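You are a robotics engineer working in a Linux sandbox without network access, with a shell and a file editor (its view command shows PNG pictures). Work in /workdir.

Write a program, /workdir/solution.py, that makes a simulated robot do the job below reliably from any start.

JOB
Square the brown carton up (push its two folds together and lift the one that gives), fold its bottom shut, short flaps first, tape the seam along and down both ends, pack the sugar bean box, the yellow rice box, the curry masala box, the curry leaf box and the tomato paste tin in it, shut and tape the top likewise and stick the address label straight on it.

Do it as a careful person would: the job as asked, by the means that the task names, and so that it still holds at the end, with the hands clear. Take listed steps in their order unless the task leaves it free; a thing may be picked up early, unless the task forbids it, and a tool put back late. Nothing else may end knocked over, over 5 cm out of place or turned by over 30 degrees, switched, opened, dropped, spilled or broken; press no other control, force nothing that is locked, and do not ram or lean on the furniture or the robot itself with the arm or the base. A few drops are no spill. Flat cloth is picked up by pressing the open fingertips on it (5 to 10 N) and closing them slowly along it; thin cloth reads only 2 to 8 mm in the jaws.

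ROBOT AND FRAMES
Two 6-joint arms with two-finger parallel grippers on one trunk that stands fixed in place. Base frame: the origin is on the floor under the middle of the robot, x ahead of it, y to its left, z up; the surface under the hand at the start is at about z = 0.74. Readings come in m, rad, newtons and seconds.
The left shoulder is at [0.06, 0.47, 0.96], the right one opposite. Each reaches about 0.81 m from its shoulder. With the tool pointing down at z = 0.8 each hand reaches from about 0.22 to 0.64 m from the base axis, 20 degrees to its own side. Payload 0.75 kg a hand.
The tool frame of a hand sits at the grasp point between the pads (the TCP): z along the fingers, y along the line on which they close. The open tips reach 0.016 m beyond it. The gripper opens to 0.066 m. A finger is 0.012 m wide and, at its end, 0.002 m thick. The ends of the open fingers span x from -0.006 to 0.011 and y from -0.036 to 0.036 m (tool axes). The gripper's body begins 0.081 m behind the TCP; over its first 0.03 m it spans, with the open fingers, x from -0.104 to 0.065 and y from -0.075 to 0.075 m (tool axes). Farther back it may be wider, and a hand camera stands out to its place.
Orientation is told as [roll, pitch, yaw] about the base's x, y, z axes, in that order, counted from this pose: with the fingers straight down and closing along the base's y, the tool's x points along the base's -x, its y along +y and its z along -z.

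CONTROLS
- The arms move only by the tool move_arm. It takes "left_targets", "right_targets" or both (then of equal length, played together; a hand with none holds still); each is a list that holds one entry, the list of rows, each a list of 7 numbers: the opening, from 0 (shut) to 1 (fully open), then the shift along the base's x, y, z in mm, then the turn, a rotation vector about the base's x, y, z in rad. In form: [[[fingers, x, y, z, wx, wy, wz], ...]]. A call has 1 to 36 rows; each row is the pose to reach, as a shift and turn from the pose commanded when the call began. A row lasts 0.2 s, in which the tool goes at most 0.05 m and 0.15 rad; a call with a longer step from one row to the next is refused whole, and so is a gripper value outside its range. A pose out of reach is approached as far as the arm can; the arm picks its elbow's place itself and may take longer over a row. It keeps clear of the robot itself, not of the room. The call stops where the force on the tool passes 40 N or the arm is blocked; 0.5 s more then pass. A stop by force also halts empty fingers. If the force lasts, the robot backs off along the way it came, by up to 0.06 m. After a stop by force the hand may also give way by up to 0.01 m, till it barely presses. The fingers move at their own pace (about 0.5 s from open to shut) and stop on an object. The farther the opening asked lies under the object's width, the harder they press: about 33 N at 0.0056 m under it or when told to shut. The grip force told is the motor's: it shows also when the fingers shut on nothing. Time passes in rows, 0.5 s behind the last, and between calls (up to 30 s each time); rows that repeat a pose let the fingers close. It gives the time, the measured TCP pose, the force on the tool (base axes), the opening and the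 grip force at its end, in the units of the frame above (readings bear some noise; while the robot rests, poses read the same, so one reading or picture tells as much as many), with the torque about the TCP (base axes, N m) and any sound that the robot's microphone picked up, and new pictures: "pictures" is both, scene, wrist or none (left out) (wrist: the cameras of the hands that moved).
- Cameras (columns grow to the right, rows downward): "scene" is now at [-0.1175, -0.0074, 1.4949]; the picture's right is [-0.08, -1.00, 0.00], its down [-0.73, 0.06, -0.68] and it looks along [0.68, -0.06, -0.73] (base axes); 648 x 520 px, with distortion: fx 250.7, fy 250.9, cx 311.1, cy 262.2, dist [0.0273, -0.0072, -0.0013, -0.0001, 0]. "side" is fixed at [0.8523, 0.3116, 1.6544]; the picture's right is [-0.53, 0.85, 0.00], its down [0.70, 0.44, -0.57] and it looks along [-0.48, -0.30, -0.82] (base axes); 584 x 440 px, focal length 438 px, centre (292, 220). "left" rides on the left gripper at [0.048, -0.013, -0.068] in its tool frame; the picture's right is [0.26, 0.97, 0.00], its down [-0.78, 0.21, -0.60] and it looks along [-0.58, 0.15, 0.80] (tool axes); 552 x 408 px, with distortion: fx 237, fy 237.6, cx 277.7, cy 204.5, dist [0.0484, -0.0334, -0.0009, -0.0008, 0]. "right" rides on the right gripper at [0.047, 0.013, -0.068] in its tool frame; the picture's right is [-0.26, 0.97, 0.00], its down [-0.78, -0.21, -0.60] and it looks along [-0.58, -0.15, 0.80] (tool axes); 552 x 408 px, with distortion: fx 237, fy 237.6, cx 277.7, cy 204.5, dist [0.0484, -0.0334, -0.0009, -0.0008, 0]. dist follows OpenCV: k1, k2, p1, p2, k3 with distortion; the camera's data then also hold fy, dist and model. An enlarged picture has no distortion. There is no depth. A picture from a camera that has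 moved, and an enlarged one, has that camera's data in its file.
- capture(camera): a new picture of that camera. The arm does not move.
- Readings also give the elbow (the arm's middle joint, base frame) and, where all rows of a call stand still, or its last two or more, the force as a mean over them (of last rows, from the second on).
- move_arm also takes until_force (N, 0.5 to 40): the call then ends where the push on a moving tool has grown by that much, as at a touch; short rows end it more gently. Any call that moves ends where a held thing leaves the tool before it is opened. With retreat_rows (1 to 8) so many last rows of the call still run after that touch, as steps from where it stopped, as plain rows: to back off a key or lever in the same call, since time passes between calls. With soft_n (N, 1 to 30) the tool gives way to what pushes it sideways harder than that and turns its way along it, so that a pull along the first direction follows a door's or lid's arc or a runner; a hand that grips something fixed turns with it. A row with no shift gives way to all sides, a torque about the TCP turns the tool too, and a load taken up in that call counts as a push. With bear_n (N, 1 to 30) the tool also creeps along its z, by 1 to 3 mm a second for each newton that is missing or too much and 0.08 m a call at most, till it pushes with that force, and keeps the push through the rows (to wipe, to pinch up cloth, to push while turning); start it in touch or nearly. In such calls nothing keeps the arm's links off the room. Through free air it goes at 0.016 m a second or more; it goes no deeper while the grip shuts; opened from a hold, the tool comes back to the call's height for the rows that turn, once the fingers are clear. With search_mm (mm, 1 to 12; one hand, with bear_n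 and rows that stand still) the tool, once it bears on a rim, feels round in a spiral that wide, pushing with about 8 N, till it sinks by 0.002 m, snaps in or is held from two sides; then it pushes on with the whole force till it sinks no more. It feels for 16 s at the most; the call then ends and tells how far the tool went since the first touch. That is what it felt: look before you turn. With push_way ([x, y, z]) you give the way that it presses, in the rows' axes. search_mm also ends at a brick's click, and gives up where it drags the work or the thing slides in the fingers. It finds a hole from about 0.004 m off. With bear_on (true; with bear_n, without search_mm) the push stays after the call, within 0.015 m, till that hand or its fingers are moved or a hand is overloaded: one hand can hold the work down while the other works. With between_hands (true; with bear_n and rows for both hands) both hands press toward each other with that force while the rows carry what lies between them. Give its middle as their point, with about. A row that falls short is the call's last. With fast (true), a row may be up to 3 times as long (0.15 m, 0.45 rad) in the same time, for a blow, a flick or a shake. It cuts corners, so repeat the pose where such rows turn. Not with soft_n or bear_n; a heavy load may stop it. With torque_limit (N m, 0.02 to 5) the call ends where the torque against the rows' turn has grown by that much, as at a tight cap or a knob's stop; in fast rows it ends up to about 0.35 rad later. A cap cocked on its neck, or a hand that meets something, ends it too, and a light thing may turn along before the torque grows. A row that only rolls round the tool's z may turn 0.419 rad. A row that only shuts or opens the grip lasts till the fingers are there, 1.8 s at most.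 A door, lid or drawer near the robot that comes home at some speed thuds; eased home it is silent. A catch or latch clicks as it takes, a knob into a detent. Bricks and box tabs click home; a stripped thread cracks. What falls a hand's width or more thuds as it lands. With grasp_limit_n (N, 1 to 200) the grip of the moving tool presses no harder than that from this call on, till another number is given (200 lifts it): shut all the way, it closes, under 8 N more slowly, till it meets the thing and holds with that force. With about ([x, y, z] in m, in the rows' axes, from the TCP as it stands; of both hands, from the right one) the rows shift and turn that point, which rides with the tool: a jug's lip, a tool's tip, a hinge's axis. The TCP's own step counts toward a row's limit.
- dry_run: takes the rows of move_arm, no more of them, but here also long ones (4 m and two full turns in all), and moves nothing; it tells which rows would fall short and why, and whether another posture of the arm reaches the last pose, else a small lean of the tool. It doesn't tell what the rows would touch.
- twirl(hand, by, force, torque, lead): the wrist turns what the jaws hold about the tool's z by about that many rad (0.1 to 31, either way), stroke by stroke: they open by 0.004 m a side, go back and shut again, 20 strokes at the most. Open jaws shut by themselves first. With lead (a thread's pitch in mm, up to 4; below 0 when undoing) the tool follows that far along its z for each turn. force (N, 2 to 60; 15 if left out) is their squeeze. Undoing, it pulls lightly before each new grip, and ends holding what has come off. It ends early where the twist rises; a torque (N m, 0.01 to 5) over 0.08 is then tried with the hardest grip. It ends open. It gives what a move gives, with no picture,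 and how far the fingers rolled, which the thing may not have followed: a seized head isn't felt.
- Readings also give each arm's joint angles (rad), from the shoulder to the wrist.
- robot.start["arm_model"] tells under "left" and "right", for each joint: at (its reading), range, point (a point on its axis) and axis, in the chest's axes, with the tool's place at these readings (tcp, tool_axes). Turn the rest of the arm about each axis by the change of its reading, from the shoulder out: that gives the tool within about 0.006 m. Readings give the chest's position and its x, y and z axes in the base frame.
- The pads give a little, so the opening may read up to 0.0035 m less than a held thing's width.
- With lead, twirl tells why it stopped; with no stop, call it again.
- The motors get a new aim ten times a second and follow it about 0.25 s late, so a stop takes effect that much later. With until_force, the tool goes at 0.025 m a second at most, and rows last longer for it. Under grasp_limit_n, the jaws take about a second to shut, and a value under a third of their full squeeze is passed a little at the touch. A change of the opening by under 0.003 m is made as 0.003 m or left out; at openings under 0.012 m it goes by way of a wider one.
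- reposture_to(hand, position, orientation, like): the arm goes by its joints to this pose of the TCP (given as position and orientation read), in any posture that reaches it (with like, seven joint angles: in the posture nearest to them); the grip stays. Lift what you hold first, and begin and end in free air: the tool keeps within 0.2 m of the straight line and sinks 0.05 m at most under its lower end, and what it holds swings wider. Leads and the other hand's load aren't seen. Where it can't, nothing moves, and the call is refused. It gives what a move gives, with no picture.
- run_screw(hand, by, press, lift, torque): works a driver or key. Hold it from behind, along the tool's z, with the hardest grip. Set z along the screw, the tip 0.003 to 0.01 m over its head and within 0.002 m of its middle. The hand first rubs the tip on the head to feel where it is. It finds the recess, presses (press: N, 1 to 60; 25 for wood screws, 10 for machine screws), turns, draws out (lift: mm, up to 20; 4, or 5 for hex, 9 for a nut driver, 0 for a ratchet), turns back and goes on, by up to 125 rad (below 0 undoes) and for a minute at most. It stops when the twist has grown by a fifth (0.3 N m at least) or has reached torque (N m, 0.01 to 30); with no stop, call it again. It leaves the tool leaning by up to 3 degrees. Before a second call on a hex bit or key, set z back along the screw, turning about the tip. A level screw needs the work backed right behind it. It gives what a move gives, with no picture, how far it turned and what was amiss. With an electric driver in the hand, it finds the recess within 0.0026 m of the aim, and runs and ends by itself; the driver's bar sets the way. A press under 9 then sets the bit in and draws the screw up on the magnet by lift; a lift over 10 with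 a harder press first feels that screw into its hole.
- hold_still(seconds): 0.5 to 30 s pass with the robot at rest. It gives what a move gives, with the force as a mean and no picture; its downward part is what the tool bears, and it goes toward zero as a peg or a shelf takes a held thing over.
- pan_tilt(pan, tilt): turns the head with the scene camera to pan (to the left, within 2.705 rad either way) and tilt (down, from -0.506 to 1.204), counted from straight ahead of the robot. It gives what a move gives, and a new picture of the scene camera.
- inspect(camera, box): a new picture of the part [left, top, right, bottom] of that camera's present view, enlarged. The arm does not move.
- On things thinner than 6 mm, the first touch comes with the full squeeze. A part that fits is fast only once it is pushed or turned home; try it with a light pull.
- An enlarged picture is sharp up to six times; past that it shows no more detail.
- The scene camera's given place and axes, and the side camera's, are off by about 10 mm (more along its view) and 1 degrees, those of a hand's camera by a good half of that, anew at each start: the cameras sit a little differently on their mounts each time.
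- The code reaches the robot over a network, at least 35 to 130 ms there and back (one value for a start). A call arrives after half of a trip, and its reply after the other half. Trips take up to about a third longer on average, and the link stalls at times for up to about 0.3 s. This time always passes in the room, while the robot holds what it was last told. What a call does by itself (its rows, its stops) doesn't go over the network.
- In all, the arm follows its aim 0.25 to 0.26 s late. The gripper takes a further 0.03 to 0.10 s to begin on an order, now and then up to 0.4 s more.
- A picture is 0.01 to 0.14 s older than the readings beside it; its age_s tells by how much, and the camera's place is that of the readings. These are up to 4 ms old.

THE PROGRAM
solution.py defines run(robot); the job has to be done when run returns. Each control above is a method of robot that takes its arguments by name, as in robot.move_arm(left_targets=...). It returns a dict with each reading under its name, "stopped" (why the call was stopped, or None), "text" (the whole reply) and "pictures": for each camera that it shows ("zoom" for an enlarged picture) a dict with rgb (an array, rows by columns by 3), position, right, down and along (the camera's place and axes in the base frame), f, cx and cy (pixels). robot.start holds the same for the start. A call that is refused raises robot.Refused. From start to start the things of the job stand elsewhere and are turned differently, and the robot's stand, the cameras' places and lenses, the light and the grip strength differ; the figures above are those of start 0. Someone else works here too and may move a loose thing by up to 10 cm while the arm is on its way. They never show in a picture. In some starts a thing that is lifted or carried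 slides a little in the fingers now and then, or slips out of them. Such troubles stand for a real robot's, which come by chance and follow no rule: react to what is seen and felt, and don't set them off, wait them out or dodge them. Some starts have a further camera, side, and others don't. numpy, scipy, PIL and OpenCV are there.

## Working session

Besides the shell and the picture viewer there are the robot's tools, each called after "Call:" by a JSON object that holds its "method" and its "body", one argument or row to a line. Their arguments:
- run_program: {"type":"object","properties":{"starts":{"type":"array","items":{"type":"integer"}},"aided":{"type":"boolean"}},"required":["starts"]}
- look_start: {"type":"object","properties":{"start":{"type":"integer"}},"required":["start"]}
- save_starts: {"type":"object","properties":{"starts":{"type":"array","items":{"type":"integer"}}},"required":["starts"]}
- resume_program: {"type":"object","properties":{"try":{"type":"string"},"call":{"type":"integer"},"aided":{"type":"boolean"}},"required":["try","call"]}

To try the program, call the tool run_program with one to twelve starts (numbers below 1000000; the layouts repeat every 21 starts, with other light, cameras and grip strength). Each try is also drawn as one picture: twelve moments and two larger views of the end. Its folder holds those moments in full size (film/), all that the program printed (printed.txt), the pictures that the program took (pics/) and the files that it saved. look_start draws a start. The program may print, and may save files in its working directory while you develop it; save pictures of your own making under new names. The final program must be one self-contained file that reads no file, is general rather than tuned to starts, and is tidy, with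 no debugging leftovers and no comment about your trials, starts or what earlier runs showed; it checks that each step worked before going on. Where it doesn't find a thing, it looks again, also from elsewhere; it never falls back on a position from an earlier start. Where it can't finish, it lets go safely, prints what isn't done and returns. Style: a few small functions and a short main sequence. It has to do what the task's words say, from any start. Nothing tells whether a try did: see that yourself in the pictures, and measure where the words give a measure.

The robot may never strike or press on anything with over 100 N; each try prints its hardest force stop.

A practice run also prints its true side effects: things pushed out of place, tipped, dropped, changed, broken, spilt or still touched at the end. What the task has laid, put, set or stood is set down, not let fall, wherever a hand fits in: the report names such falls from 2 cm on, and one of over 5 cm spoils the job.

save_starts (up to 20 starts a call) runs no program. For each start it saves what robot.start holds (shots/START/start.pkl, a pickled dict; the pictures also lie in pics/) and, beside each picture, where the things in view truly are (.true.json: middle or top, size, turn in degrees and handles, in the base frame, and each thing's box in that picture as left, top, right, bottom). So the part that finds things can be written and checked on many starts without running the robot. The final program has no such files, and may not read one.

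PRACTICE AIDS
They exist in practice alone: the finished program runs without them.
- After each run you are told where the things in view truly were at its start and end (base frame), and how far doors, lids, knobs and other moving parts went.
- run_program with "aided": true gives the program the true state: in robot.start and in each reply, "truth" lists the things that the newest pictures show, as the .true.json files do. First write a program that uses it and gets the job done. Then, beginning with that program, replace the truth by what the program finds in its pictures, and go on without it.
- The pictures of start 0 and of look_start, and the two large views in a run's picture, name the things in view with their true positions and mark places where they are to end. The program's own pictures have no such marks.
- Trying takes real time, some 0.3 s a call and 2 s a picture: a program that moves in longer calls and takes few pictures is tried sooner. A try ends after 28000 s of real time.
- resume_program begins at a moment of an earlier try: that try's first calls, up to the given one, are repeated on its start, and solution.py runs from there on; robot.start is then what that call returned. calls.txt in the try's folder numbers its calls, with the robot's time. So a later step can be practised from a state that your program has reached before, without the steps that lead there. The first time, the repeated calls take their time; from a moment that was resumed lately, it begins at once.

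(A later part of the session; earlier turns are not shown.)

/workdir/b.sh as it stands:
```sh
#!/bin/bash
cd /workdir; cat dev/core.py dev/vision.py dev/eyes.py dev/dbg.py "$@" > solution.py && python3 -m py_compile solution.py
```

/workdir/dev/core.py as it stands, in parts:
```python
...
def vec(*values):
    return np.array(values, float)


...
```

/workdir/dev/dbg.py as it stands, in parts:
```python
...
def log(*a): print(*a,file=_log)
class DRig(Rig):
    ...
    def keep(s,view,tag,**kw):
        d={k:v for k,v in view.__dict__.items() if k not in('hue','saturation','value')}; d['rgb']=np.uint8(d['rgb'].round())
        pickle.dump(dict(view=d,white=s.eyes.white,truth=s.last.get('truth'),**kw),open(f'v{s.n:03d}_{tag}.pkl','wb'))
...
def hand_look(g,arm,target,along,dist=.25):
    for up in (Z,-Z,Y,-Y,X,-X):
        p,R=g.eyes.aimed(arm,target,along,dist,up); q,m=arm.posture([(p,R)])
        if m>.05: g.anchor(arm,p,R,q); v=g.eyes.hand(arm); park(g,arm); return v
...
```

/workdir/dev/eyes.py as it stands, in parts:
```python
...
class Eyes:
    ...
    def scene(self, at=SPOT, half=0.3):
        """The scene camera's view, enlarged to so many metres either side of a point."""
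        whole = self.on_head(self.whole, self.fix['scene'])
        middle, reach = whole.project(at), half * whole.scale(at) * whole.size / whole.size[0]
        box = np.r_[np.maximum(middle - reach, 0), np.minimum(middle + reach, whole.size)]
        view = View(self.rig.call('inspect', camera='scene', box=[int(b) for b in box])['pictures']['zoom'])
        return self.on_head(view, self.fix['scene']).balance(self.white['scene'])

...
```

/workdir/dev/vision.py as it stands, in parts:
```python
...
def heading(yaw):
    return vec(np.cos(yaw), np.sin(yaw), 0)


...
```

```bash
cd /workdir; cat dev/job.py dev/job2.py dev/job3.py dev/dbg.py dev/f5.py
```

```text
# ---------------------------------------------------------------- the carton

def camera_up(along, closing, up=Z):
    """Of the two tool postures for these directions, the one with the hand's camera on the given side."""
    return min((tool(along, s * closing) for s in (1, -1)), key=lambda R: R[:, 0] @ up)


def by_tip(tip, R, x=0.005):
    """The tool pose that puts the fingertips at a point; x picks a place across their 12 mm."""
    return tip - R @ vec(x, 0, 0.0165), R


def lag(arm, way):
    """How far the arm is held back in a direction; it presses with about 1.2 N for each millimetre."""
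    return (arm.aim_p - arm.p) @ way


def nail(arm, at, u, lean=18):
    """The pose that sets the edge of the shut fingertips against a fold of the lying carton."""
    n = np.cross(Z, u)
    return by_tip(at, camera_up(rot(n, arm.side * lean) @ -Z, n, arm.side * u), 0.011)


def push_folds(rig, eyes, push, higher):
    """Push on both folds of the flat carton, just where its layers meet; gives its pose."""
    for _ in range(4):
        pose = locate_flat(eyes)[0]
        u = heading(pose[2])
        fold = dict(zip(rig.arms, on_table([vec(-0.205, -0.02, 0), vec(0.205, -0.02, 0)], pose)))

        def beside(arm, out, up):
            return nail(arm, fold[arm] + arm.side * out * u + up * Z, u)

        for a in rig.arms:
            rig.reach(a, [beside(a, -0.03, 0.06), beside(a, 0, 0)], 0, height=0.95)
        if norm((locate_flat(eyes)[0] - pose) * [1, 1, 0.2]) < 0.005:
            break
        park(rig)
    rig.move({rig.left: [beside(rig.left, *at) for at in ((-0.03, 0.017), (0.024, 0.017), (0.009, 0.014))],
              rig.right: [beside(rig.right, 0.009, up) for up in (0.06, 0.03, 0.012)]}, speed=0.06)
    rig.move({a: [beside(a, 0.009, 0)] for a in rig.arms}, speed=0.03)
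    rig.show('down')
    level = {rig.left: rig.left.p[2] + 0.0003, rig.right: rig.right.p[2] + 0.0052 + higher}
    rig.move({a: [(vec(*a.aim_p[:2], level[a] + 0.002),), (vec(*a.aim_p[:2], level[a]),)] for a in rig.arms}, speed=0.03)
    rig.settle(*rig.arms, within=0.0007)
    for _ in range(12):
        held = np.mean([lag(a, -a.side * u) for a in rig.arms])
        log(round(held, 4), [float(round(a.p[2] - level[a], 4)) for a in rig.arms], rig.left.force, rig.right.force)
        if held > push - 0.001:
            break
        step = min(push - held + 0.001, 0.004 if held < 0.005 else 0.008)
        rig.move({a: [(a.aim_p - a.side * u * step + (level[a] - a.p[2]) * Z,)] for a in rig.arms}, speed=0.03)
    rig.show('push')
    return pose


def square_up(rig, eyes):
    """Push the folds together, lift the right one and bend the walls past square, so that they spring back to it."""
    left, right = rig.arms
    for push, higher in ((0.014, 0), (0.018, 0.0015)):
        pose = push_folds(rig, eyes, push, higher)
        u = heading(pose[2])
        start = {a: a.p + a.R @ vec(0.011, 0, 0.0165) for a in rig.arms}

        def slope(degrees):
            return u * np.cos(np.radians(degrees)) + Z * np.sin(np.radians(degrees))

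        def pushing(d):
            slide = np.interp(d, (25, 85), (0, 0.05)) * u
            stop = np.interp(d, (30, 85), (0, 0.02)) * slope(d) + np.interp(d, (2, 15, 40), (push, push, 0.003)) * u
            press = np.interp(d, (2, 15, 40, 70, 85, 135), (push, push, 0.005, 0.006, 0.009, 0.008))
            corner = WIDTH * (slope(d) - slope(2)) - press * slope(np.interp(d, (0, 60, 85, 135), (0, 30, 75, 120)))
            return {left: nail(left, start[left] + slide + stop + 0.002 * Z, u, np.interp(d, (15, 85), (18, 33))),
                    right: nail(right, start[right] + slide + corner, u)}

        def bend(arms, *angles, speed=0.06):
            return rig.move({a: [pushing(d)[a] for d in angles] for a in arms}, speed=speed, spin=0.4)

        for d in (6, 10, 15): bend(rig.arms, d, speed=0.03); rig.snap(); rig.ang()
        bend(rig.arms, 22, speed=0.03)
        rig.show('22')
        x, support = locate(eyes, tube, np.r_[pose - np.r_[0.006 * u[:2], 0], np.radians(22)], vec(0.01, 0.02, 0.1, 0.2))
        if x[3] > np.radians(17) and support > 0.35:
            break
        rig.move({a: [(a.aim_p + 0.022 * a.side * u,), (a.aim_p + 0.022 * a.side * u + 0.06 * Z,)] for a in rig.arms}, speed=0.05)
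        park(rig)
    else:
        raise Failed('the carton did not open')
    bend(rig.arms, *np.linspace(30, 87, 8))
    rig.show('87'); rig.snap(); rig.ang()
    rig.shift(left, 0.08 * Z - 0.09 * u)
    park(rig, left)
    bend([right], *np.linspace(94, 135, 6))
    rig.show('135', right); rig.snap(); rig.ang()
    rig.call('hold_still', seconds=12)
    bend([right], *np.linspace(128, 100, 4))
    rig.shift(right, 0.06 * Z + 0.03 * u, speed=0.08)
    park(rig, right)
    return locate(eyes, tube, np.r_[pose[:2] - 0.04 * u[:2], pose[2], np.pi / 2], vec(0.03, 0.04, 0.15, 0.3))[0]


def stand_up(rig, pose):
    """Pinch the short bottom flaps of the lying carton, stand it on its top flaps and turn it to the working place."""
    left, right = rig.arms
    centre, u = vec(*pose[:2], TABLE + 0.0885), heading(pose[2])
    n = np.cross(Z, u)
    stand = vec(np.clip(centre[0] - 0.07, 0.285, 0.345), SPOT[1] + 0.02, TABLE)

    def carried(arm, share, clear, twist=0):
        Q = rot(Z, (-90 - np.degrees(pose[2])) * share + twist) @ rot(u, -90 * share)
        middle = centre + (stand - centre) * share + (SPOT - stand) * twist / TWIST
        middle[2] = TABLE + clear + 0.136 * np.sin(share * np.pi / 2) + 0.0885 * np.cos(share * np.pi / 2)
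        return middle + Q @ (arm.side * u * (LENGTH + CARD) / 2 - 0.114 * n + height * Z), Q @ R

    def ways():
        steps = [(0, 0)] + [(s, 0.055 - 0.04 * s) for s in np.linspace(0, 1, 7)] + [(1, 0)]
        lift = {a: [(carried(a, 0, 0)[0] - 0.06 * R[:, 2], R)] + [carried(a, *s) for s in steps] for a in rig.arms}
        return lift, [carried(left, 1, 0, t) for t in np.linspace(0, TWIST, 10)]

    for pitch, height in ((33, 0.035), (26, 0.035), (20, 0.03), (14, 0.025), (8, 0.02)):
        R = camera_up(rot(u, -pitch) @ n, u)
        lift, twist = ways()
        if min(left.posture(lift[left] + twist)[1], right.posture(lift[right])[1]) > 0.1:
            break
    log('pitch', pitch, round(left.posture(lift[left] + twist)[1],2), round(right.posture(lift[right])[1],2))
    rig.reach(left, lift[left] + twist, 0.6)
    rig.reach(right, lift[right], 0.6)
    rig.move({a: lift[a][1:2] for a in rig.arms}, speed=0.06, free=True)
    rig.settle(*rig.arms)
    rig.move({a: [(None, None, 0)] for a in rig.arms}, hold=4)
    rig.show('pinch')
    rig.move({a: lift[a][2:] for a in rig.arms}, speed=0.1, spin=0.5)
    rig.show('stood')
    let_go(rig, right)
    park(rig, right)
    rig.move({left: twist}, speed=0.1, spin=0.5)
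    let_go(rig, left)
    park(rig, left)


def let_go(rig, arm):
    """Open the fingers and draw them up off a flap."""
    rig.go(arm, grip=0.5, hold=2)
    rig.go(arm, arm.aim_p + 0.06 * Z, tool(-Z, arm.aim_R[:, 1]), speed=0.08)


TWIST = 70


class Box:
    """Where the standing carton is: the middle of its rim, and its axes towards the near end and the left side."""

    def __init__(self, pose, height):
        self.pose, self.top = pose, vec(*pose[:2], TABLE + height)
        self.m = heading(pose[2])
        self.w = np.cross(self.m, Z)

    def at(self, along, across=0.0, up=0.0):
        return self.top + along * self.m + across * self.w + up * Z


def fold_pair(rig, hinges, angle, seconds):
    """Fold two facing flaps in at once and hold them.

    hinges gives each arm a point of its hinge, the outward way, and the tool axes for an angle of the flap."""
    def pose(arm, degrees, off=0.005):
        point, out, axes = hinges[arm]
        t, R = np.radians(degrees), axes(degrees)
        r = np.interp(degrees, (55, 100), (0.07, 0.045))
        return by_tip(point + r * (Z * np.cos(t) - out * np.sin(t)) + off * (out * np.cos(t) + Z * np.sin(t)), R, 0)

    angles = np.linspace(0, angle, 12)
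    for arm in hinges:
        rig.reach(arm, [pose(arm, 0, 0.03)] + [pose(arm, a) for a in angles], 0, height=pose(arm, 0)[0][2] + 0.045)
    if not rig.move({arm: [pose(arm, a) for a in angles] for arm in hinges}, speed=0.08):
        raise Failed('a hand was stopped while folding')
    rig.snap('scene'); rig.ang('held'); rig.show()
    rig.call('hold_still', seconds=seconds)
    rig.move({arm: [pose(arm, a) for a in np.linspace(angle, 30, 6)] + [(pose(arm, 0)[0] + 0.04 * Z,)]
              for arm in hinges}, speed=0.1)


def fold_short(rig, box):
    m, w = box.m, box.w

    def near(angle):
        return camera_up(-Z - np.interp(angle, (60, 130), (0.5, 0.1)) * m, w, m)

    def far(angle):
        lean = np.interp(angle, (0, 45, 90), (0.2, 0.33, 0.25)) * m - np.interp(angle, (0, 15, 45), (0.35, 0.3, 0)) * w
        return camera_up(-Z - lean, w, -m)

    fold_pair(rig, {rig.left: (box.at(LENGTH / 2, 0, -0.004), m, near), rig.right: (box.at(-LENGTH / 2, 0, -0.004), -m, far)}, 162, 8)


def fold_long(rig, box):
    fold_pair(rig, {a: (box.at(0, -a.side * WIDTH / 2), -a.side * box.w,
                        lambda _, a=a: camera_up(-Z + 0.8 * a.side * box.w, box.m, -a.side * box.w)) for a in rig.arms}, 93, 8)


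# ---------------------------------------------------------------- taping

ROLLER = vec(0.232, -0.036, 0.003)
CARRY = vec(0.2, -0.45, 2.3, 0, 0.5, -2.6)


class Gun:
    """The tape gun in the right hand. Its axes: along the handle, towards the roll, and up as it lies."""

    def __init__(self, rig, eyes):
        self.rig, self.eyes, self.arm, self.home = rig, eyes, rig.right, None

    def tool_pose(self, origin, axes):
        R = axes @ self.axes.T
        return origin - R @ self.origin, R

    def upright(self, roller, m, lean):
        """The tool pose for a place of the roller, with the handle leaning towards m."""
        axes = rot(np.cross(Z, m), lean) @ np.column_stack([-Z, -m, np.cross(Z, m)])
        return self.tool_pose(roller - axes @ ROLLER, axes)

    def lying(self, pose):
        """The hand's pose on the lying gun and its posture above it, from which the wrist can turn the gun upright."""
        origin, axes = vec(*pose[:2], TABLE + GUN_LEVEL), about_z(pose[2])
        for tilt in (0, 3, -3, 6, -6, 9, -9, 12, -12):
            p, R = self.tool_pose(origin, rot(axes[:, 0], tilt) @ axes)
            q, margin = self.arm.posture([(p + 0.05 * Z, R), (p, R)], lambda q: q[3] + q[5] < 0)
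            if margin > 0.07:
                return p, R, q
        raise Failed('the tape gun is out of reach')

    def take(self, pose):
        """Grip the handle leaning, so that it comes to rest against the palm."""
        rig, arm = self.rig, self.arm
        self.axes = tool(rot(Y, -44) @ -Z, -Y).T
        self.origin = self.axes @ vec(-0.04, 0, 0.006)
        p, R, q = self.lying(pose)
        rig.go(arm, grip=0.8)
        rig.assume(arm, CARRY)
        rig.assume(arm, q)
        rig.go(arm, p, R, speed=0.08, free=True)
        rig.settle(arm)
        rig.go(arm, grip=0, hold=4)
        rig.show('shut', arm)
        self.home = pose if self.home is None else self.home
        arm.load = (4.0, self.origin + self.axes @ vec(0.11, 0.005, 0))
        rig.shift(arm, 0.05 * Z, speed=0.06)
        rig.sweep(arm, CARRY)
        self.origin, self.axes = rot(Y, -5) @ self.origin, rot(Y, -5) @ self.axes

    def measure(self):
        """See how the gun has settled in the fingers."""
        arm = self.arm

        def held(x):
            return turn(x[3:]) @ self.origin + x[:3], turn(x[3:]) @ self.axes

        def shape(x):
            origin, axes = held(x)
            return [arm.p + (origin + part @ axes.T) @ arm.R.T for part in GUN_RED]

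        view = self.eyes.scene(np.concatenate(shape(np.zeros(6))).mean(0), 0.2)
        x, support = fit([view], [view.colour(*RED, value=0.15)], shape, np.zeros(6), vec(0.004, 0.002, 0.004, 0.01, 0.1, 0.01),
                         (0.025, 0.012, 0.006, 0.004))
        draw(view, f'fit{self.rig.n:03d}', shape(x)); self.rig.keep(view, 'gun', p=arm.p, R=arm.R, origin=self.origin, axes=self.axes); log('gun', (x[:3] * 1000).round(1), np.degrees(x[3:]).round(1), round(support, 2))
        self.origin, self.axes = held(x)
        return support

    def put_back(self):
        rig, arm = self.rig, self.arm
        p, R, q = self.lying(self.home)
        rig.sweep(arm, CARRY)
        rig.sweep(arm, q)
        rig.go(arm, p + 0.012 * Z, speed=0.06, free=True)
        rig.settle(arm)
        rig.snap(); rig.thing('gun'); rig.show('over', arm)
        rig.go(arm, p - 0.003 * Z, speed=0.03)
        arm.load = (0.0, np.zeros(3))
        rig.go(arm, p)
        rig.snap(); rig.thing('gun'); rig.show('down', arm)
        rig.go(arm, grip=0.8, hold=2)
        rig.shift(arm, 0.06 * Z, speed=0.08)
        park(rig, arm)


def hold_shut(rig, box):
    """Press both long flaps down near the near end, with one open finger on each."""
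    p, R = by_tip(box.at(0.08), camera_up(-Z - 0.3 * box.m, box.w, box.m), 0)
    rig.reach(rig.left, [(p + 0.08 * Z, R), (p, R)], 1.0, height=p[2] + 0.09)
    rig.go(rig.left, p - 0.014 * Z, speed=0.05)
    rig.show('hold', rig.left)


def tape_seam(rig, box, gun):
    """Roll the tape up the far wall, along the seam and down the near wall, and cut it."""
    left, right = rig.arms

    def way(*points):
        return [gun.upright(box.at(along - 0.122, 0, up + 0.0025), box.m, lean) for along, up, lean in points]

    def roll(*points):
        for pt in points:
            rig.move({right: way(pt)}, speed=0.04, spin=0.4, hold=1); B = np.array([box.m, box.w, Z])
            log(rig.n, pt, (B @ (right.p + right.R @ (gun.origin + gun.axes @ ROLLER) - box.at(pt[0] - .122, 0, pt[1] + .0025)) * 1000).round(), (B @ right.force).round())

    start = (-0.04, -0.048, 3)
    p, R_up = way(start)[0]
    beside = vec(p[0] - 0.05, p[1] - 0.17, max(p[2] + 0.04, 1.08))
    rig.sweep(right, joints_for(right.side, beside, R_up))
    gun.measure()
    rig.move({right: way(start)}, speed=0.1, free=True)
    rig.settle(right)
    gun.measure(); rig.save()
    roll((-0.016, -0.048, 3), (0.012, -0.048, 3), (0.012, -0.012, 3), (0.012, -0.001, 5), (0.014, 0.002, 8),
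         (0.03, -0.006, 10), (0.08, -0.006, 10))
    pin, R = by_tip(box.at(-0.03, 0.058, 0.0025), camera_up(-Z - 0.4 * box.w - 0.1 * box.m, box.m, box.w), 0)
    rig.shift(left, 0.05 * Z, speed=0.06)
    rig.shift(left, 0.2 * box.w + 0.04 * Z)
    rig.glide(left, pin + 0.06 * Z + 0.17 * box.w + 0.08 * box.m, R)
    roll((0.16, -0.006, 15), (0.23, -0.006, 25))
    rig.go(left, pin + 0.03 * Z, free=True)
    rig.go(left, pin - 0.016 * Z, speed=0.05)
    roll((0.255, -0.004, 25), (0.27, -0.004, 30), (0.272, -0.008, 45), (0.262, -0.02, 50), (0.246, -0.02, 50),
         (0.231, -0.022, 50), (0.231, -0.045, 50), (0.231, -0.068, 50), (0.231, -0.068, 44), (0.234, -0.068, 38), (0.238, -0.068, 32), (0.29, -0.055, 35), (0.31, 0.03, 50))
    rig.move({left: [(left.aim_p + 0.06 * Z,)], right: [(right.aim_p + 0.06 * Z,)]}, speed=0.08)
    park(rig, left)
    rig.go(right, vec(0.36, -0.28, 1.17), R_up)


# ---------------------------------------------------------------- turning over

def tip_on_end(rig, box):
    """Hold the upturned carton between the fingertips by its long walls and roll it onto its far end."""
    m, w = box.m, box.w
    press = 0.0

    def holding(arm, degrees, clear, gap=0.0):
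        t, (x, y, yaw) = np.radians(degrees), box.pose + (END_POSE - box.pose) * degrees / 90
        Q = about_z(yaw - box.pose[2]) @ rot(w, degrees)
        middle = vec(x, y, TABLE + clear + 0.136 * np.cos(t) + 0.1235 * np.sin(t))
        tip = middle + Q @ (0.03 * m + 0.015 * Z - arm.side * (WIDTH / 2 + CARD + gap - press) * w)
        return by_tip(tip, Q @ camera_up(arm.side * w, m))

    steps = [(0, 0.01)] + [(d, 0.012) for d in range(10, 91, 10)] + [(90, 0)]
    for a in rig.arms:
        rig.reach(a, [holding(a, 0, 0.03, 0.03), holding(a, 0, 0)] + [holding(a, *s) for s in steps], 1.0, height=1.02)
    rig.move({a: [holding(a, 0, 0, 0.012)] for a in rig.arms}, speed=0.05, free=True)
    rig.settle(*rig.arms)
    for _ in range(5):
        rig.move({a: [holding(a, 0, 0)] for a in rig.arms}, speed=0.03)
        held = np.mean([lag(a, a.side * w) for a in rig.arms])
        log('lag', round(press, 4), round(held, 4), rig.left.force, rig.right.force)
        if held > 0.008:
            break
        press += min(0.0095 - held, 0.006)
    for part in (steps[:4], steps[4:7], steps[7:]):
        rig.move({a: [holding(a, *s) for s in part] for a in rig.arms}, speed=0.1, spin=0.5)
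        held = np.mean([lag(a, a.side * w) for a in rig.arms])
        press += np.clip(0.009 - held, -0.002, 0.003)
        rig.snap(); rig.ang(f'{held:.4f}'); rig.show()
    rig.move({a: [holding(a, 90, 0, press + 0.025), holding(a, 90, 0.1, press + 0.04)] for a in rig.arms}, speed=0.08)
    park(rig)


def set_upright(rig, pose):
    """Pinch the long top flaps of the carton that stands on end, roll it onto its bottom and bend those flaps outwards."""
    centre, m = vec(*pose[:2], 0), heading(pose[2])
    w = np.cross(m, Z)

    def holding(arm, degrees, clear, splay):
        share, t = degrees / 90, np.radians(degrees)
        Q = rot(Z, (90 + TWIST - np.degrees(pose[2])) * share) @ rot(w, degrees)
        middle = centre + (PACKING * [1, 1, 0] - centre) * share + (TABLE + clear + 0.1235 * np.cos(t) + 0.055 * np.sin(t)) * Z
        out = rot(Z, arm.side * splay)
        hinge = 0.0512 * m - arm.side * (WIDTH + CARD) / 2 * w + 0.008 * Z
        return middle + Q @ (hinge + out @ (0.063 * m)), Q @ out @ camera_up(-m - 0.22 * Z, w)

    def ways(arm):
        p, R = holding(arm, 0, 0, 0)
        return ([(p - 0.06 * R[:, 2], R), (p, R)], [holding(arm, d, 0.01, min(8 + d / 3, 28)) for d in range(0, 91, 15)] + [holding(arm, 90, 0, 28)],
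                [holding(arm, 90, 0, s) for s in np.linspace(37, 65, 4)])

    for a in rig.arms:
        rig.reach(a, sum(ways(a), []), 0.6)
    rig.move({a: ways(a)[0][1:] for a in rig.arms}, speed=0.06, free=True)
    rig.settle(*rig.arms)
    rig.move({a: [(None, None, 0)] for a in rig.arms}, hold=4)
    rig.show('pinch')
    rig.move({a: ways(a)[1] for a in rig.arms}, speed=0.1, spin=0.5)
    rig.snap(); rig.ang(); rig.show('stood')
    rig.move({a: ways(a)[2] for a in rig.arms}, speed=0.08, spin=0.5)
    rig.snap(); rig.ang(); rig.show('splay')
    rig.call('hold_still', seconds=8)
    rig.move({a: [holding(a, 90, 0, s) for s in (50, 35)] for a in rig.arms}, speed=0.08, spin=0.5)
    rig.move({a: [(None, None, 0.5)] for a in rig.arms}, hold=2)
    rig.move({a: [(a.aim_p - 0.06 * a.aim_R[:, 2],)] for a in rig.arms}, speed=0.08)
    park(rig)


PACKING = vec(0.387, -0.038, TABLE)
END_POSE = vec(0.405, -0.035, np.radians(170))
# ---- development helpers
import pickle, os
from scipy.optimize import least_squares
np.set_printoptions(precision=4, suppress=True, linewidth=200)
_log=open('log.txt','w',buffering=1)
def log(*a): print(*a,file=_log)
class DRig(Rig):
    def __init__(s,robot,ck=None):
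        s.T={}; s.n=0; s.k={}; s.eyes=None
        Rig.__init__(s,robot)
        if ck:
            d=pickle.load(open('/workdir/runs/'+ck+'.pkl','rb')); e=d.pop('eyes',None); d.pop('cams',None)
            s.left.__dict__.update(d.pop('left')); s.right.__dict__.update(d.pop('right')); s.__dict__.update(d)
            if e:
                s.eyes=Eyes.__new__(Eyes); s.eyes.__dict__.update(e); s.eyes.rig=s; v=View.__new__(View); v.__dict__.update(e['whole']); s.eyes.whole=v
        else: s.eyes=Eyes(s)
    def note(s,r):
        s.last=r; s.t=r.get('t',getattr(s,'t',0))
        for t in r.get('truth') or []: s.T[t['name'].replace('brown carton ','')]=t
        if r.get('stopped'): log(f'[{s.n}]  STOP',r['stopped'][:130])
        extra=[l for l in r['text'].split('\n') if not l.startswith(('left_','right_','t:','chest','head','left joints','right joints','stop')) and 'times; it' not in l and l and l!='taken']
        if extra: log(f'[{s.n}]  text:',str(extra)[:200])
        return Rig.note(s,r)
    def call(s,name,**kw):
        s.n+=1
        try: return Rig.call(s,name,**kw)
        except s.robot.Refused as e: s.n-=1; log(f'[{s.n}] REFUSED',name,e); raise
    def play(s,rows,**o):
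        ok=Rig.play(s,rows,**o)
        if ok:
            with open('joint.txt','a') as f:
                for a in rows:
                    p,R,pts,ax=chain(a.side,a.q); J=np.r_[np.cross(ax,p-pts).T,ax.T]; tau=-J.T@np.r_[a.force,s.last[a.name+'_torque']]
                    print(s.n,a.side,*a.observed_lead(),*tau,*a.terms(a.q,a.way)[1],*a.way,file=f)
        return ok
    def show(s,tag='',*hs):
        for h in hs or s.arms:
            log(f'[{s.n}] {tag} {h.name[0]} p{np.round(h.p,3)} dp{np.round((h.p-h.aim_p)*1000).astype(int)} dR{np.round(np.degrees(rotvec(h.R@h.aim_R.T)),1)} f{np.round(h.force).astype(int)} w{h.width} q{np.round(h.q,1)}')
    def snap(s,cam='scene'): return s.call('capture',camera=cam)
    def zoom(s,p,half): return s.eyes.scene(p,half)
    def ang(s,tag=''):
        sh=lambda n:''.join(w[0] if w!='back' else 'k' for w in n.split()[2:])
        log(f'[{s.n}]',tag,' '.join(sorted(f"{sh(t['name'])}={t['now']:.0f}" for t in s.last.get('truth',[]) if 'now' in t)),*[(t['centre'],t['yaw'],t['tilt']) for t in s.last.get('truth',[]) if t['name']=='brown carton'])
    def thing(s,name):
        t=[t for t in s.last.get('truth',[]) if name in t['name']]
        log(f'[{s.n}]',name,[[a.get(k) for k in ('centre','yaw','tilt')] for a in t])
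    def save(s):
        d=dict(s.__dict__); d.pop('robot'); d.pop('last'); d.pop('arms'); d['left']=s.left.__dict__; d['right']=s.right.__dict__
        if s.eyes: e=d['eyes']=dict(s.eyes.__dict__); e.pop('rig'); e['whole']={k:v for k,v in s.eyes.whole.__dict__.items() if k!='rgb'}
        pickle.dump(d,open(f'ck{s.n}.pkl','wb')); log('checkpoint',s.n)
    def keep(s,view,tag,**kw):
        d={k:v for k,v in view.__dict__.items() if k not in('hue','saturation','value')}; d['rgb']=np.uint8(d['rgb'].round())
        pickle.dump(dict(view=d,white=s.eyes.white,truth=s.last.get('truth'),**kw),open(f'v{s.n:03d}_{tag}.pkl','wb'))
def draw(v,name,parts=None,mask=None):
    im=np.clip(v.rgb*1.2,0,255).astype(np.uint8)[...,::-1].copy()
    if mask is not None: cv2.drawContours(im,cv2.findContours(np.uint8(mask),cv2.RETR_LIST,cv2.CHAIN_APPROX_NONE)[0],-1,(0,255,0),1)
    if parts is not None:
        for p in v.project(outline(v,parts)[0]@np.concatenate(parts)): cv2.circle(im,tuple(int(a) for a in p),1,(255,0,255),-1)
    cv2.imwrite(name+'.png',im)
def unfold(v,box,W=.0005):
    """near wall, top and far wall rectified, with cm ticks"""
    a=np.arange(-.09,.09,W); ims=[]
    for kind,r in (('far',np.arange(-.1,0,W)),('top',np.arange(-.122,.122,W)),('near',np.arange(0,-.1,-W))):
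        A,B=np.meshgrid(a,r)
        P=box.top-A[...,None]*box.w+(B[...,None]*box.m+.0025*Z if kind=='top' else (B[...,None]+.0025)*Z+(.122 if kind=='near' else -.122)*box.m)
        im=np.clip(sample(v.rgb,v.project(P))*1.5,0,255).astype(np.uint8)[...,::-1].copy()
        for k in range(0,len(r),int(round(.01/W))): im[k if kind!='far' else -1-k,:8]=255
        im[0]=(0,255,0); ims.append(im)
    return np.vstack(ims)
def hand_look(g,arm,target,along,dist=.25):
    for up in (Z,-Z,Y,-Y,X,-X):
        p,R=g.eyes.aimed(arm,target,along,dist,up); q,m=arm.posture([(p,R)])
        if m>.05: g.anchor(arm,p,R,q); v=g.eyes.hand(arm); park(g,arm); return v
def side_view(g):
    v=View(g.call('inspect',camera='side',box=[150,60,450,290])['pictures']['zoom']); return v
def run(robot):
    g=DRig(robot,'056_start0/ck201'); eyes=g.eyes; L,R=g.arms; sp=vec(.03,.03,.15)
    x=locate(eyes,lambda x:carton(x,STANDING,upper=SHUT),g.k['box'],sp)[0]
    tip_on_end(g,Box(x,.186))
    x=locate(eyes,lambda x:carton(x,ON_END,upper=SHUT),END_POSE,sp)[0]; g.k['box']=x; g.save()
    set_upright(g,x)
    x=locate(eyes,lambda x:carton(x,STANDING,upper=vec(0,x[3],0,x[4]),lower=SHUT),np.r_[PACKING[:2],np.radians([160,-35,-35])],np.r_[sp,.3,.3])[0]; g.k['box']=x; g.save()
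```

```bash
cd /workdir; cat tmp/fk.py; cat tmp/h2.py; cat mont.py; cat l.sh; cat shots/0/pics/*scene.true.json | head -120
```

```text
import json,sys,glob,pickle,os
for f in ('core','vision','eyes','fake','job','job2','job3'):
    if os.path.exists(f'dev/{f}.py'): exec(open(f'dev/{f}.py').read())
np.set_printoptions(precision=3,suppress=True,linewidth=200)
def truth(n):
    T={t['name']:t for f in glob.glob(f'shots/{n}/pics/*.true.json') for t in json.load(open(f))['things']}
    t=T['brown carton back wall']; a=unit(t['axis']); yaw=np.arctan2(a[0],-a[1]); yaw=wrap(yaw+np.pi/2,np.pi)-np.pi/2; u=heading(yaw)
    T['flat']=np.r_[vec(*t['centre'][:2])-.085*u[:2],yaw]
    return T
def log(*a): pass
Gun.measure=lambda s:1
G=pickle.load(open('tmp/guns.pkl','rb'))
def trial(g,f):
    g.worst=9
    try: f()
    except Failed as e: return 'FAIL'
    return f'{g.worst:5.2f}{g.where[0][0]}'
exec(open('tmp/fk.py').read())
ims=[]
for n in range(20):
    T=truth(n); im=np.full((300,420,3),255,np.uint8)
    px=lambda P:np.int32(np.c_[(0.55-P[:,1])*380,(0.82-P[:,0])*380])
    def poly(P,c,t=1): cv2.polylines(im,[cv2.convexHull(px(P))],True,c,t)
    poly(np.concatenate(flat(T['flat'])),(200,200,200))
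    for p in carton(np.r_[PACKING[:2],np.radians(160)],STANDING,upper=np.radians([0,-34,0,-34]),lower=SHUT): poly(p,(60,110,160))
    for th,c in zip(GOODS,((0,0,255),(255,0,0),(0,140,255),(0,160,0),(0,0,120))):
        t=T.get(th.name)
        if t: poly(on_table([block(*[(-s/2,s/2) for s in th.size])],np.r_[t['centre'][:2],np.radians(t['yaw'])])[0],c,2)
    t=T.get('address label')
    if t: poly(on_table([block((-.038,.038),(-.057,.057),(0,))],np.r_[t['centre'][:2],np.radians(t['yaw'])])[0],(0,0,0))
    for p in on_table([block((-.066,.066),(-.011,.011),(0,)),drum(.124,.027,.055,(0,)),drum(.232,-.036,.0125,(0,))],G[n]): poly(p,(120,0,200))
    poly(block((0,.17),(-.6,.6),(0,)),(0,0,0)); cv2.putText(im,str(n),(5,20),0,.7,(0,0,0),2); ims.append(im)
cv2.imwrite('tmp/m.png',np.vstack([np.hstack(ims[i:i+4]) for i in range(0,20,4)]))
import sys,glob,cv2,numpy as np,os
# mont.py run pattern cols width
run=sorted(glob.glob('/workdir/runs/*'),key=os.path.getmtime)[-1] if sys.argv[1]=='last' else glob.glob('/workdir/runs/'+sys.argv[1]+'*')[0]
fs=[]
for pat in sys.argv[2].split(','): fs+=sorted(glob.glob(run+'/'+(pat if '/' in pat else 'pics/'+pat)+('' if pat.endswith('g') else '*.png')))
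cols=int(sys.argv[3]) if len(sys.argv)>3 else 3; W=int(sys.argv[4]) if len(sys.argv)>4 else 480; H=int(W*.78)
ims=[]
if os.path.exists('/workdir/tmp/m.png'): os.remove('/workdir/tmp/m.png')
for f in fs:
    im=cv2.imread(f)
    if os.environ.get('UP') and os.path.exists(f[:-4]+'.json'):
        import json; c=json.load(open(f[:-4]+'.json')); c=c.get('camera',c) if isinstance(c.get('camera'),dict) else c
        a=np.degrees(np.arctan2(c['right'][2],-c['down'][2]))
        if abs(a)>8 and abs(c['along'][2])<.9: im=cv2.warpAffine(im,cv2.getRotationMatrix2D((im.shape[1]/2,im.shape[0]/2),a,1),im.shape[1::-1])
    k=min(W/im.shape[1],H/im.shape[0]); im=cv2.resize(im,None,fx=k,fy=k,interpolation=cv2.INTER_AREA)
    g=np.clip(110/max(im.mean(),1),1,1.8); im=np.clip(255*(im/255.)**(1/g**.8),0,255).astype(np.uint8)
    c=np.zeros((H,W,3),np.uint8); c[:im.shape[0],:im.shape[1]]=im[:H,:W]
    cv2.putText(c,os.path.basename(f)[:-4],(3,14),0,.5,(0,255,255),1); ims.append(c)
while len(ims)%cols: ims.append(np.zeros((H,W,3),np.uint8))
cv2.imwrite('/workdir/tmp/m.png',np.vstack([np.hstack(ims[i:i+cols]) for i in range(0,len(ims),cols)])); print(run,len(fs))
#!/bin/bash
# l.sh [width] [count]
for d in $(ls -d /workdir/runs/* | tail -${2:-1}); do echo $(basename $d) $(date +%H:%M); cut -c1-${1:-170} $d/log.txt; done
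{"time_s": 0.0, "things": [{"name": "brown carton", "centre": [0.35, -0.03, 0.742], "size": [0.24, 0.101, 0.004], "yaw": -81.0, "tilt": 0, "foot_top_z": [0.74, 0.743]}, {"name": "sugar bean box", "centre": [0.329, 0.158, 0.761], "size": [0.11, 0.056, 0.042], "yaw": 20.0, "tilt": 0, "foot_top_z": [0.74, 0.782], "box": [236, 294, 264, 332]}, {"name": "brown carton inside", "top": [0.306, -0.037, 0.828], "size": [0.228, 0.158], "yaw": -81.0}, {"name": "yellow rice box", "centre": [0.282, 0.334, 0.761], "size": [0.11, 0.056, 0.042], "yaw": -127.0, "tilt": 0, "foot_top_z": [0.74, 0.782], "box": [172, 312, 214, 348]}, {"name": "curry masala box", "centre": [0.521, 0.071, 0.755], "size": [0.085, 0.05, 0.03], "yaw": 15.0, "tilt": 0, "foot_top_z": [0.74, 0.77], "box": [267, 257, 285, 280]}, {"name": "curry leaf box", "centre": [0.45, 0.199, 0.754], "size": [0.08, 0.046, 0.028], "yaw": -3.0, "tilt": 0, "foot_top_z": [0.74, 0.768], "box": [232, 275, 250, 297]}, {"name": "tomato paste tin", "centre": [0.252, -0.398, 0.759], "size": [0.054, 0.054, 0.038], "yaw": -117.0, "tilt": 0, "foot_top_z": [0.74, 0.778], "box": [408, 309, 430, 330]}, {"name": "address label", "centre": [0.581, 0.265, 0.815], "size": [0.076, 0.114, 0.0], "yaw": -123.0, "tilt": 0, "foot_top_z": [0.814, 0.816], "box": [205, 238, 241, 263]}, {"name": "brown carton left wall", "centre": [0.344, 0.005, 0.749], "moves": "turns", "axis": [-0.99, -0.16, 0.0], "pivot": [0.358, -0.079, 0.75], "now": 2.0, "shut_open": [90.0, 0.0], "box": [269, 290, 323, 324]}, {"name": "brown carton front bottom flap", "centre": [0.257, -0.045, 0.742], "handles": [[0.217, -0.012, 0.742]], "moves": "turns", "axis": [-0.16, 0.99, 0.0], "pivot": [0.3, -0.038, 0.742], "now": 0.0, "shut_open": [90.0, 0.0], "box": [313, 314, 350, 340]}, {"name":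 "brown carton left bottom flap", "centre": [0.255, -0.01, 0.749], "handles": [[0.225, -0.042, 0.75]], "moves": "turns", "axis": [0.16, -0.99, 0.03], "pivot": [0.298, -0.003, 0.749], "now": 0.0, "shut_open": [90.0, 0.0], "box": [275, 312, 329, 343]}, {"name": "brown carton back wall", "centre": [0.378, -0.197, 0.752], "moves": "turns", "axis": [-0.99, -0.16, 0.0], "pivot": [0.397, -0.316, 0.75], "now": 178.0, "shut_open": [90.0, 0.0], "box": [314, 276, 388, 314]}, {"name": "brown carton left top flap", "centre": [0.433, 0.02, 0.749], "handles": [[0.467, 0.025, 0.749]], "moves": "turns", "axis": [-0.16, 0.99, -0.03], "pivot": [0.39, 0.013, 0.749], "now": 0.0, "shut_open": [90.0, 0.0], "box": [266, 273, 314, 301]}, {"name": "brown carton front top flap", "centre": [0.442, -0.014, 0.742], "handles": [[0.477, -0.009, 0.742]], "moves": "turns", "axis": [0.16, -0.99, 0.0], "pivot": [0.4, -0.021, 0.742], "now": 0.0, "shut_open": [90.0, 0.0], "box": [309, 273, 315, 290]}, {"name": "brown carton back bottom flap", "centre": [0.285, -0.213, 0.752], "handles": [[0.257, -0.257, 0.752]], "moves": "turns", "axis": [0.16, -0.99, 0.0], "pivot": [0.328, -0.206, 0.752], "now": 0.0, "shut_open": [90.0, 0.0], "box": [324, 298, 398, 336]}, {"name": "brown carton back top flap", "centre": [0.47, -0.182, 0.752], "handles": [[0.504, -0.176, 0.752]], "moves": "turns", "axis": [-0.16, 0.99, 0.0], "pivot": [0.428, -0.189, 0.752], "now": 0.0, "shut_open": [90.0, 0.0], "box": [310, 261, 375, 289]}]}
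```

View /workdir/start0/pics/000_scene.png

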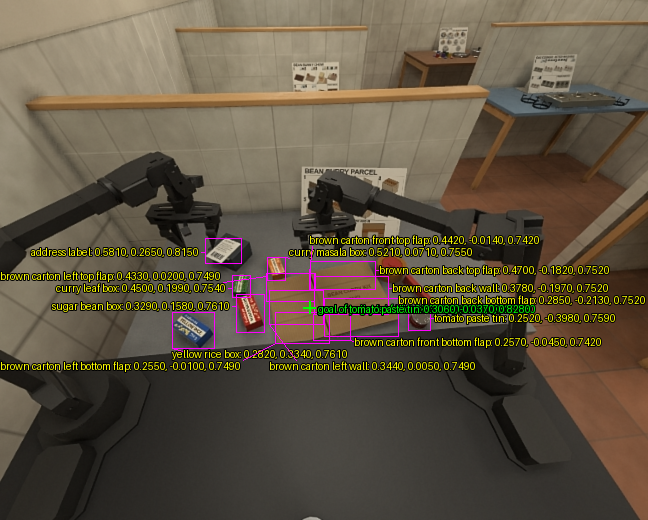

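```bash
cd /workdir; cat > dev/f6.py <<'E'
def run(robot):
    g=DRig(robot,'058_start0/ck246'); eyes=g.eyes; L,R=g.arms
    c=vec(.581,.265,.815); yaw=np.radians(-123); a=heading(yaw); b=np.cross(Z,a)
    g.keep(eyes.scene(c,.14),'feeder')
    for along,d in ((-Z+.3*X,.2),(b-.45*Z,.2),(-a-.5*Z,.2),(a-.5*Z+.3*b,.2)):
        v=hand_look(g,L,c-.02*Z,along,d)
        if v is not None: g.keep(v,'feeder')
        else: log('no view',along)
E
./b.sh dev/job.py dev/job2.py dev/job3.py dev/f6.py; ls runs | tail -3; tail -2 runs/058_start0/calls.txt | cut -c1-200
```

```text
056_start0
057_start0
058_start0
245 383.0 s reposture_to
246 383.1 s inspect
```

Call:
{"method": "resume_program", "body": {
  "try": "058_start0",
  "call": 246,
  "aided": true
}}

```text
start 0: the program crashed; ended at 388 s after 5 calls; force stops 0; side effects: none; picture: runs/059_start0/film.png
truly, at the start (base frame, m): brown carton middle [0.35, -0.03, 0.742], turned -81.0 degrees; sugar bean box middle [0.329, 0.158, 0.761], turned 20.0 degrees; brown carton inside top [0.306, -0.037, 0.828], turned -81.0 degrees; yellow rice box middle [0.282, 0.334, 0.761], turned -127.0 degrees; curry masala box middle [0.521, 0.071, 0.755], turned 15.0 degrees; curry leaf box middle [0.45, 0.199, 0.754], turned -3.0 degrees; tomato paste tin middle [0.252, -0.398, 0.759], turned -117.0 degrees; address label middle [0.581, 0.265, 0.815], turned -123.0 degrees; brown carton left wall middle [0.344, 0.005, 0.749], turned to 2.0 degrees (shut 90.0, open 0.0); brown carton front bottom flap middle [0.257, -0.045, 0.742], turned to 0.0 degrees (shut 90.0, open 0.0); brown carton left bottom flap middle [0.255, -0.01, 0.749], turned to 0.0 degrees (shut 90.0, open 0.0); brown carton back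 wall middle [0.378, -0.197, 0.752], turned to 178.0 degrees (shut 90.0, open 0.0); brown carton left top flap middle [0.433, 0.02, 0.749], turned to 0.0 degrees (shut 90.0, open 0.0); brown carton front top flap middle [0.442, -0.014, 0.742], turned to 0.0 degrees (shut 90.0, open 0.0); brown carton back bottom flap middle [0.285, -0.213, 0.752], turned to 0.0 degrees (shut 90.0, open 0.0); brown carton back top flap middle [0.47, -0.182, 0.752], turned to 0.0 degrees (shut 90.0, open 0.0)
truly, at the end (base frame, m): brown carton middle [0.35, -0.118, 0.792], turned 158.0 degrees; sugar bean box middle [0.33, 0.17, 0.761], turned 11.0 degrees; brown carton inside top [0.382, -0.037, 0.748], turned 158.0 degrees; yellow rice box middle [0.282, 0.334, 0.761], turned -127.0 degrees; curry masala box middle [0.523, 0.071, 0.755], turned 15.0 degrees; curry leaf box middle [0.45, 0.199, 0.754], turned -3.0 degrees; tomato paste tin middle [0.252, -0.398, 0.759], turned -117.0 degrees; address label middle [0.581, 0.265, 0.815], turned -123.0 degrees; red tape gun middle [0.437, -0.388, 0.769], turned 19.0 degrees; brown carton front top flap middle [0.341, -0.14, 0.879], turned to -33.9 degrees (shut 90.0, open 0.0); brown carton back top flap middle [0.417, 0.068, 0.879], turned to -33.7 degrees (shut 90.0, open 0.0); brown carton left top flap middle [0.493, -0.081, 0.882], turned to 0.0 degrees (shut 90.0, open 0.0); label feeder middle [0.603, 0.251, 0.777], turned -123.0 degrees; brown carton right top flap middle [0.266, 0.008, 0.882], turned to 0.1 degrees (shut 90.0, open 0.0)
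truly, parts that move: brown carton left wall turns from 90 (shut) to 0 (open) degrees: 2 at the start, 2 to 88.1 on the way, 88.1 at the end; brown carton front bottom flap turns from 90 (shut) to 0 (open) degrees: 0 at the start, 0 to 90.2 on the way, 90.2 at the end; brown carton left bottom flap turns from 90 (shut) to 0 (open) degrees: 0 at the start, 0 to 90.8 on the way, 90 at the end; brown carton back wall turns from 90 (shut) to 0 (open) degrees: 178 at the start, 91.9 to 178 on the way, 91.9 at the end; brown carton left top flap turns from 90 (shut) to 0 (open) degrees: 0 at the start, 0 to 0 on the way, 0 at the end; brown carton front top flap turns from 90 (shut) to 0 (open) degrees: 0 at the start, -63.5 to 1.4 on the way, -33.9 at the end; brown carton back bottom flap turns from 90 (shut) to 0 (open) degrees: 0 at the start, 0 to 90.3 on the way, 90.3 at the end; brown carton back top flap turns from 90 (shut) to 0 (open) degrees: 0 at the start, -61.3 to 1.5 on the way, -33.7 at the end
Traceback (most recent call last):
  File "solution.py", line 1255, in run
    v=hand_look(g,L,c-.02*Z,along,d)
  File "solution.py", line 844, in hand_look
    if m>.05: g.anchor(arm,p,R,q); v=g.eyes.hand(arm); park(g,arm); return v
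              ~~~~~~~~^^^^^^^^^^^
  File "solution.py", line 245, in anchor
    self.call('reposture_to', hand=arm.name, position=p.tolist(), like=np.insert(q, 2, 0).tolist(),
    ~~~~~~~~~^^^^^^^^^^^^^^^^^^^^^^^^^^^^^^^^^^^^^^^^^^^^^^^^^^^^^^^^^^^^^^^^^^^^^^^^^^^^^^^^^^^^^^
  File "solution.py", line 797, in call
    try: return Rig.call(s,name,**kw)
                ~~~~~~~~^^^^^^^^^^^^^
  File "solution.py", line 237, in call
    return self.note(getattr(self.robot, name)(**arguments))
                     ~~~~~~~~~~~~~~~~~~~~~~~~~^^^^^^^^^^^^^
Refused: it found no way there; nothing moved
```

```bash
cd /workdir; ./l.sh; cat runs/059_start0/calls.txt | tail -6; grep -h -o '{"name": "label feeder[^}]*}' shots/*/pics/*.true.json | sort -u | cut -c1-150 | head -5; UP=1 python3 mont.py last '*' 2 640
```

```text
059_start0 03:03
[250] REFUSED reposture_to it found no way there; nothing moved
245 383.0 s reposture_to
246 383.1 s inspect
247 383.1 s inspect
248 385.6 s reposture_to
249 385.7 s capture
250 388.2 s reposture_to
{"name": "label feeder", "centre": [0.586, 0.318, 0.777], "size": [0.12, 0.118, 0.075], "yaw": -76.0, "tilt": 0, "foot_top_z": [0.74, 0.815], "box": [
{"name": "label feeder", "centre": [0.586, 0.318, 0.777], "size": [0.12, 0.118, 0.075], "yaw": -76.0, "tilt": 0, "foot_top_z": [0.74, 0.815], "box": [
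{"name": "label feeder", "centre": [0.586, 0.318, 0.777], "size": [0.12, 0.118, 0.075], "yaw": -76.0, "tilt": 0, "foot_top_z": [0.74, 0.815], "box": [
{"name": "label feeder", "centre": [0.586, 0.318, 0.777], "size": [0.12, 0.118, 0.075], "yaw": -76.0, "tilt": 0, "foot_top_z": [0.74, 0.815], "box": [
{"name": "label feeder", "centre": [0.588, 0.42, 0.777], "size": [0.12, 0.118, 0.075], "yaw": -73.0, "tilt": 0, "foot_top_z": [0.74, 0.815], "box": [1
/workdir/runs/059_start0 3
```

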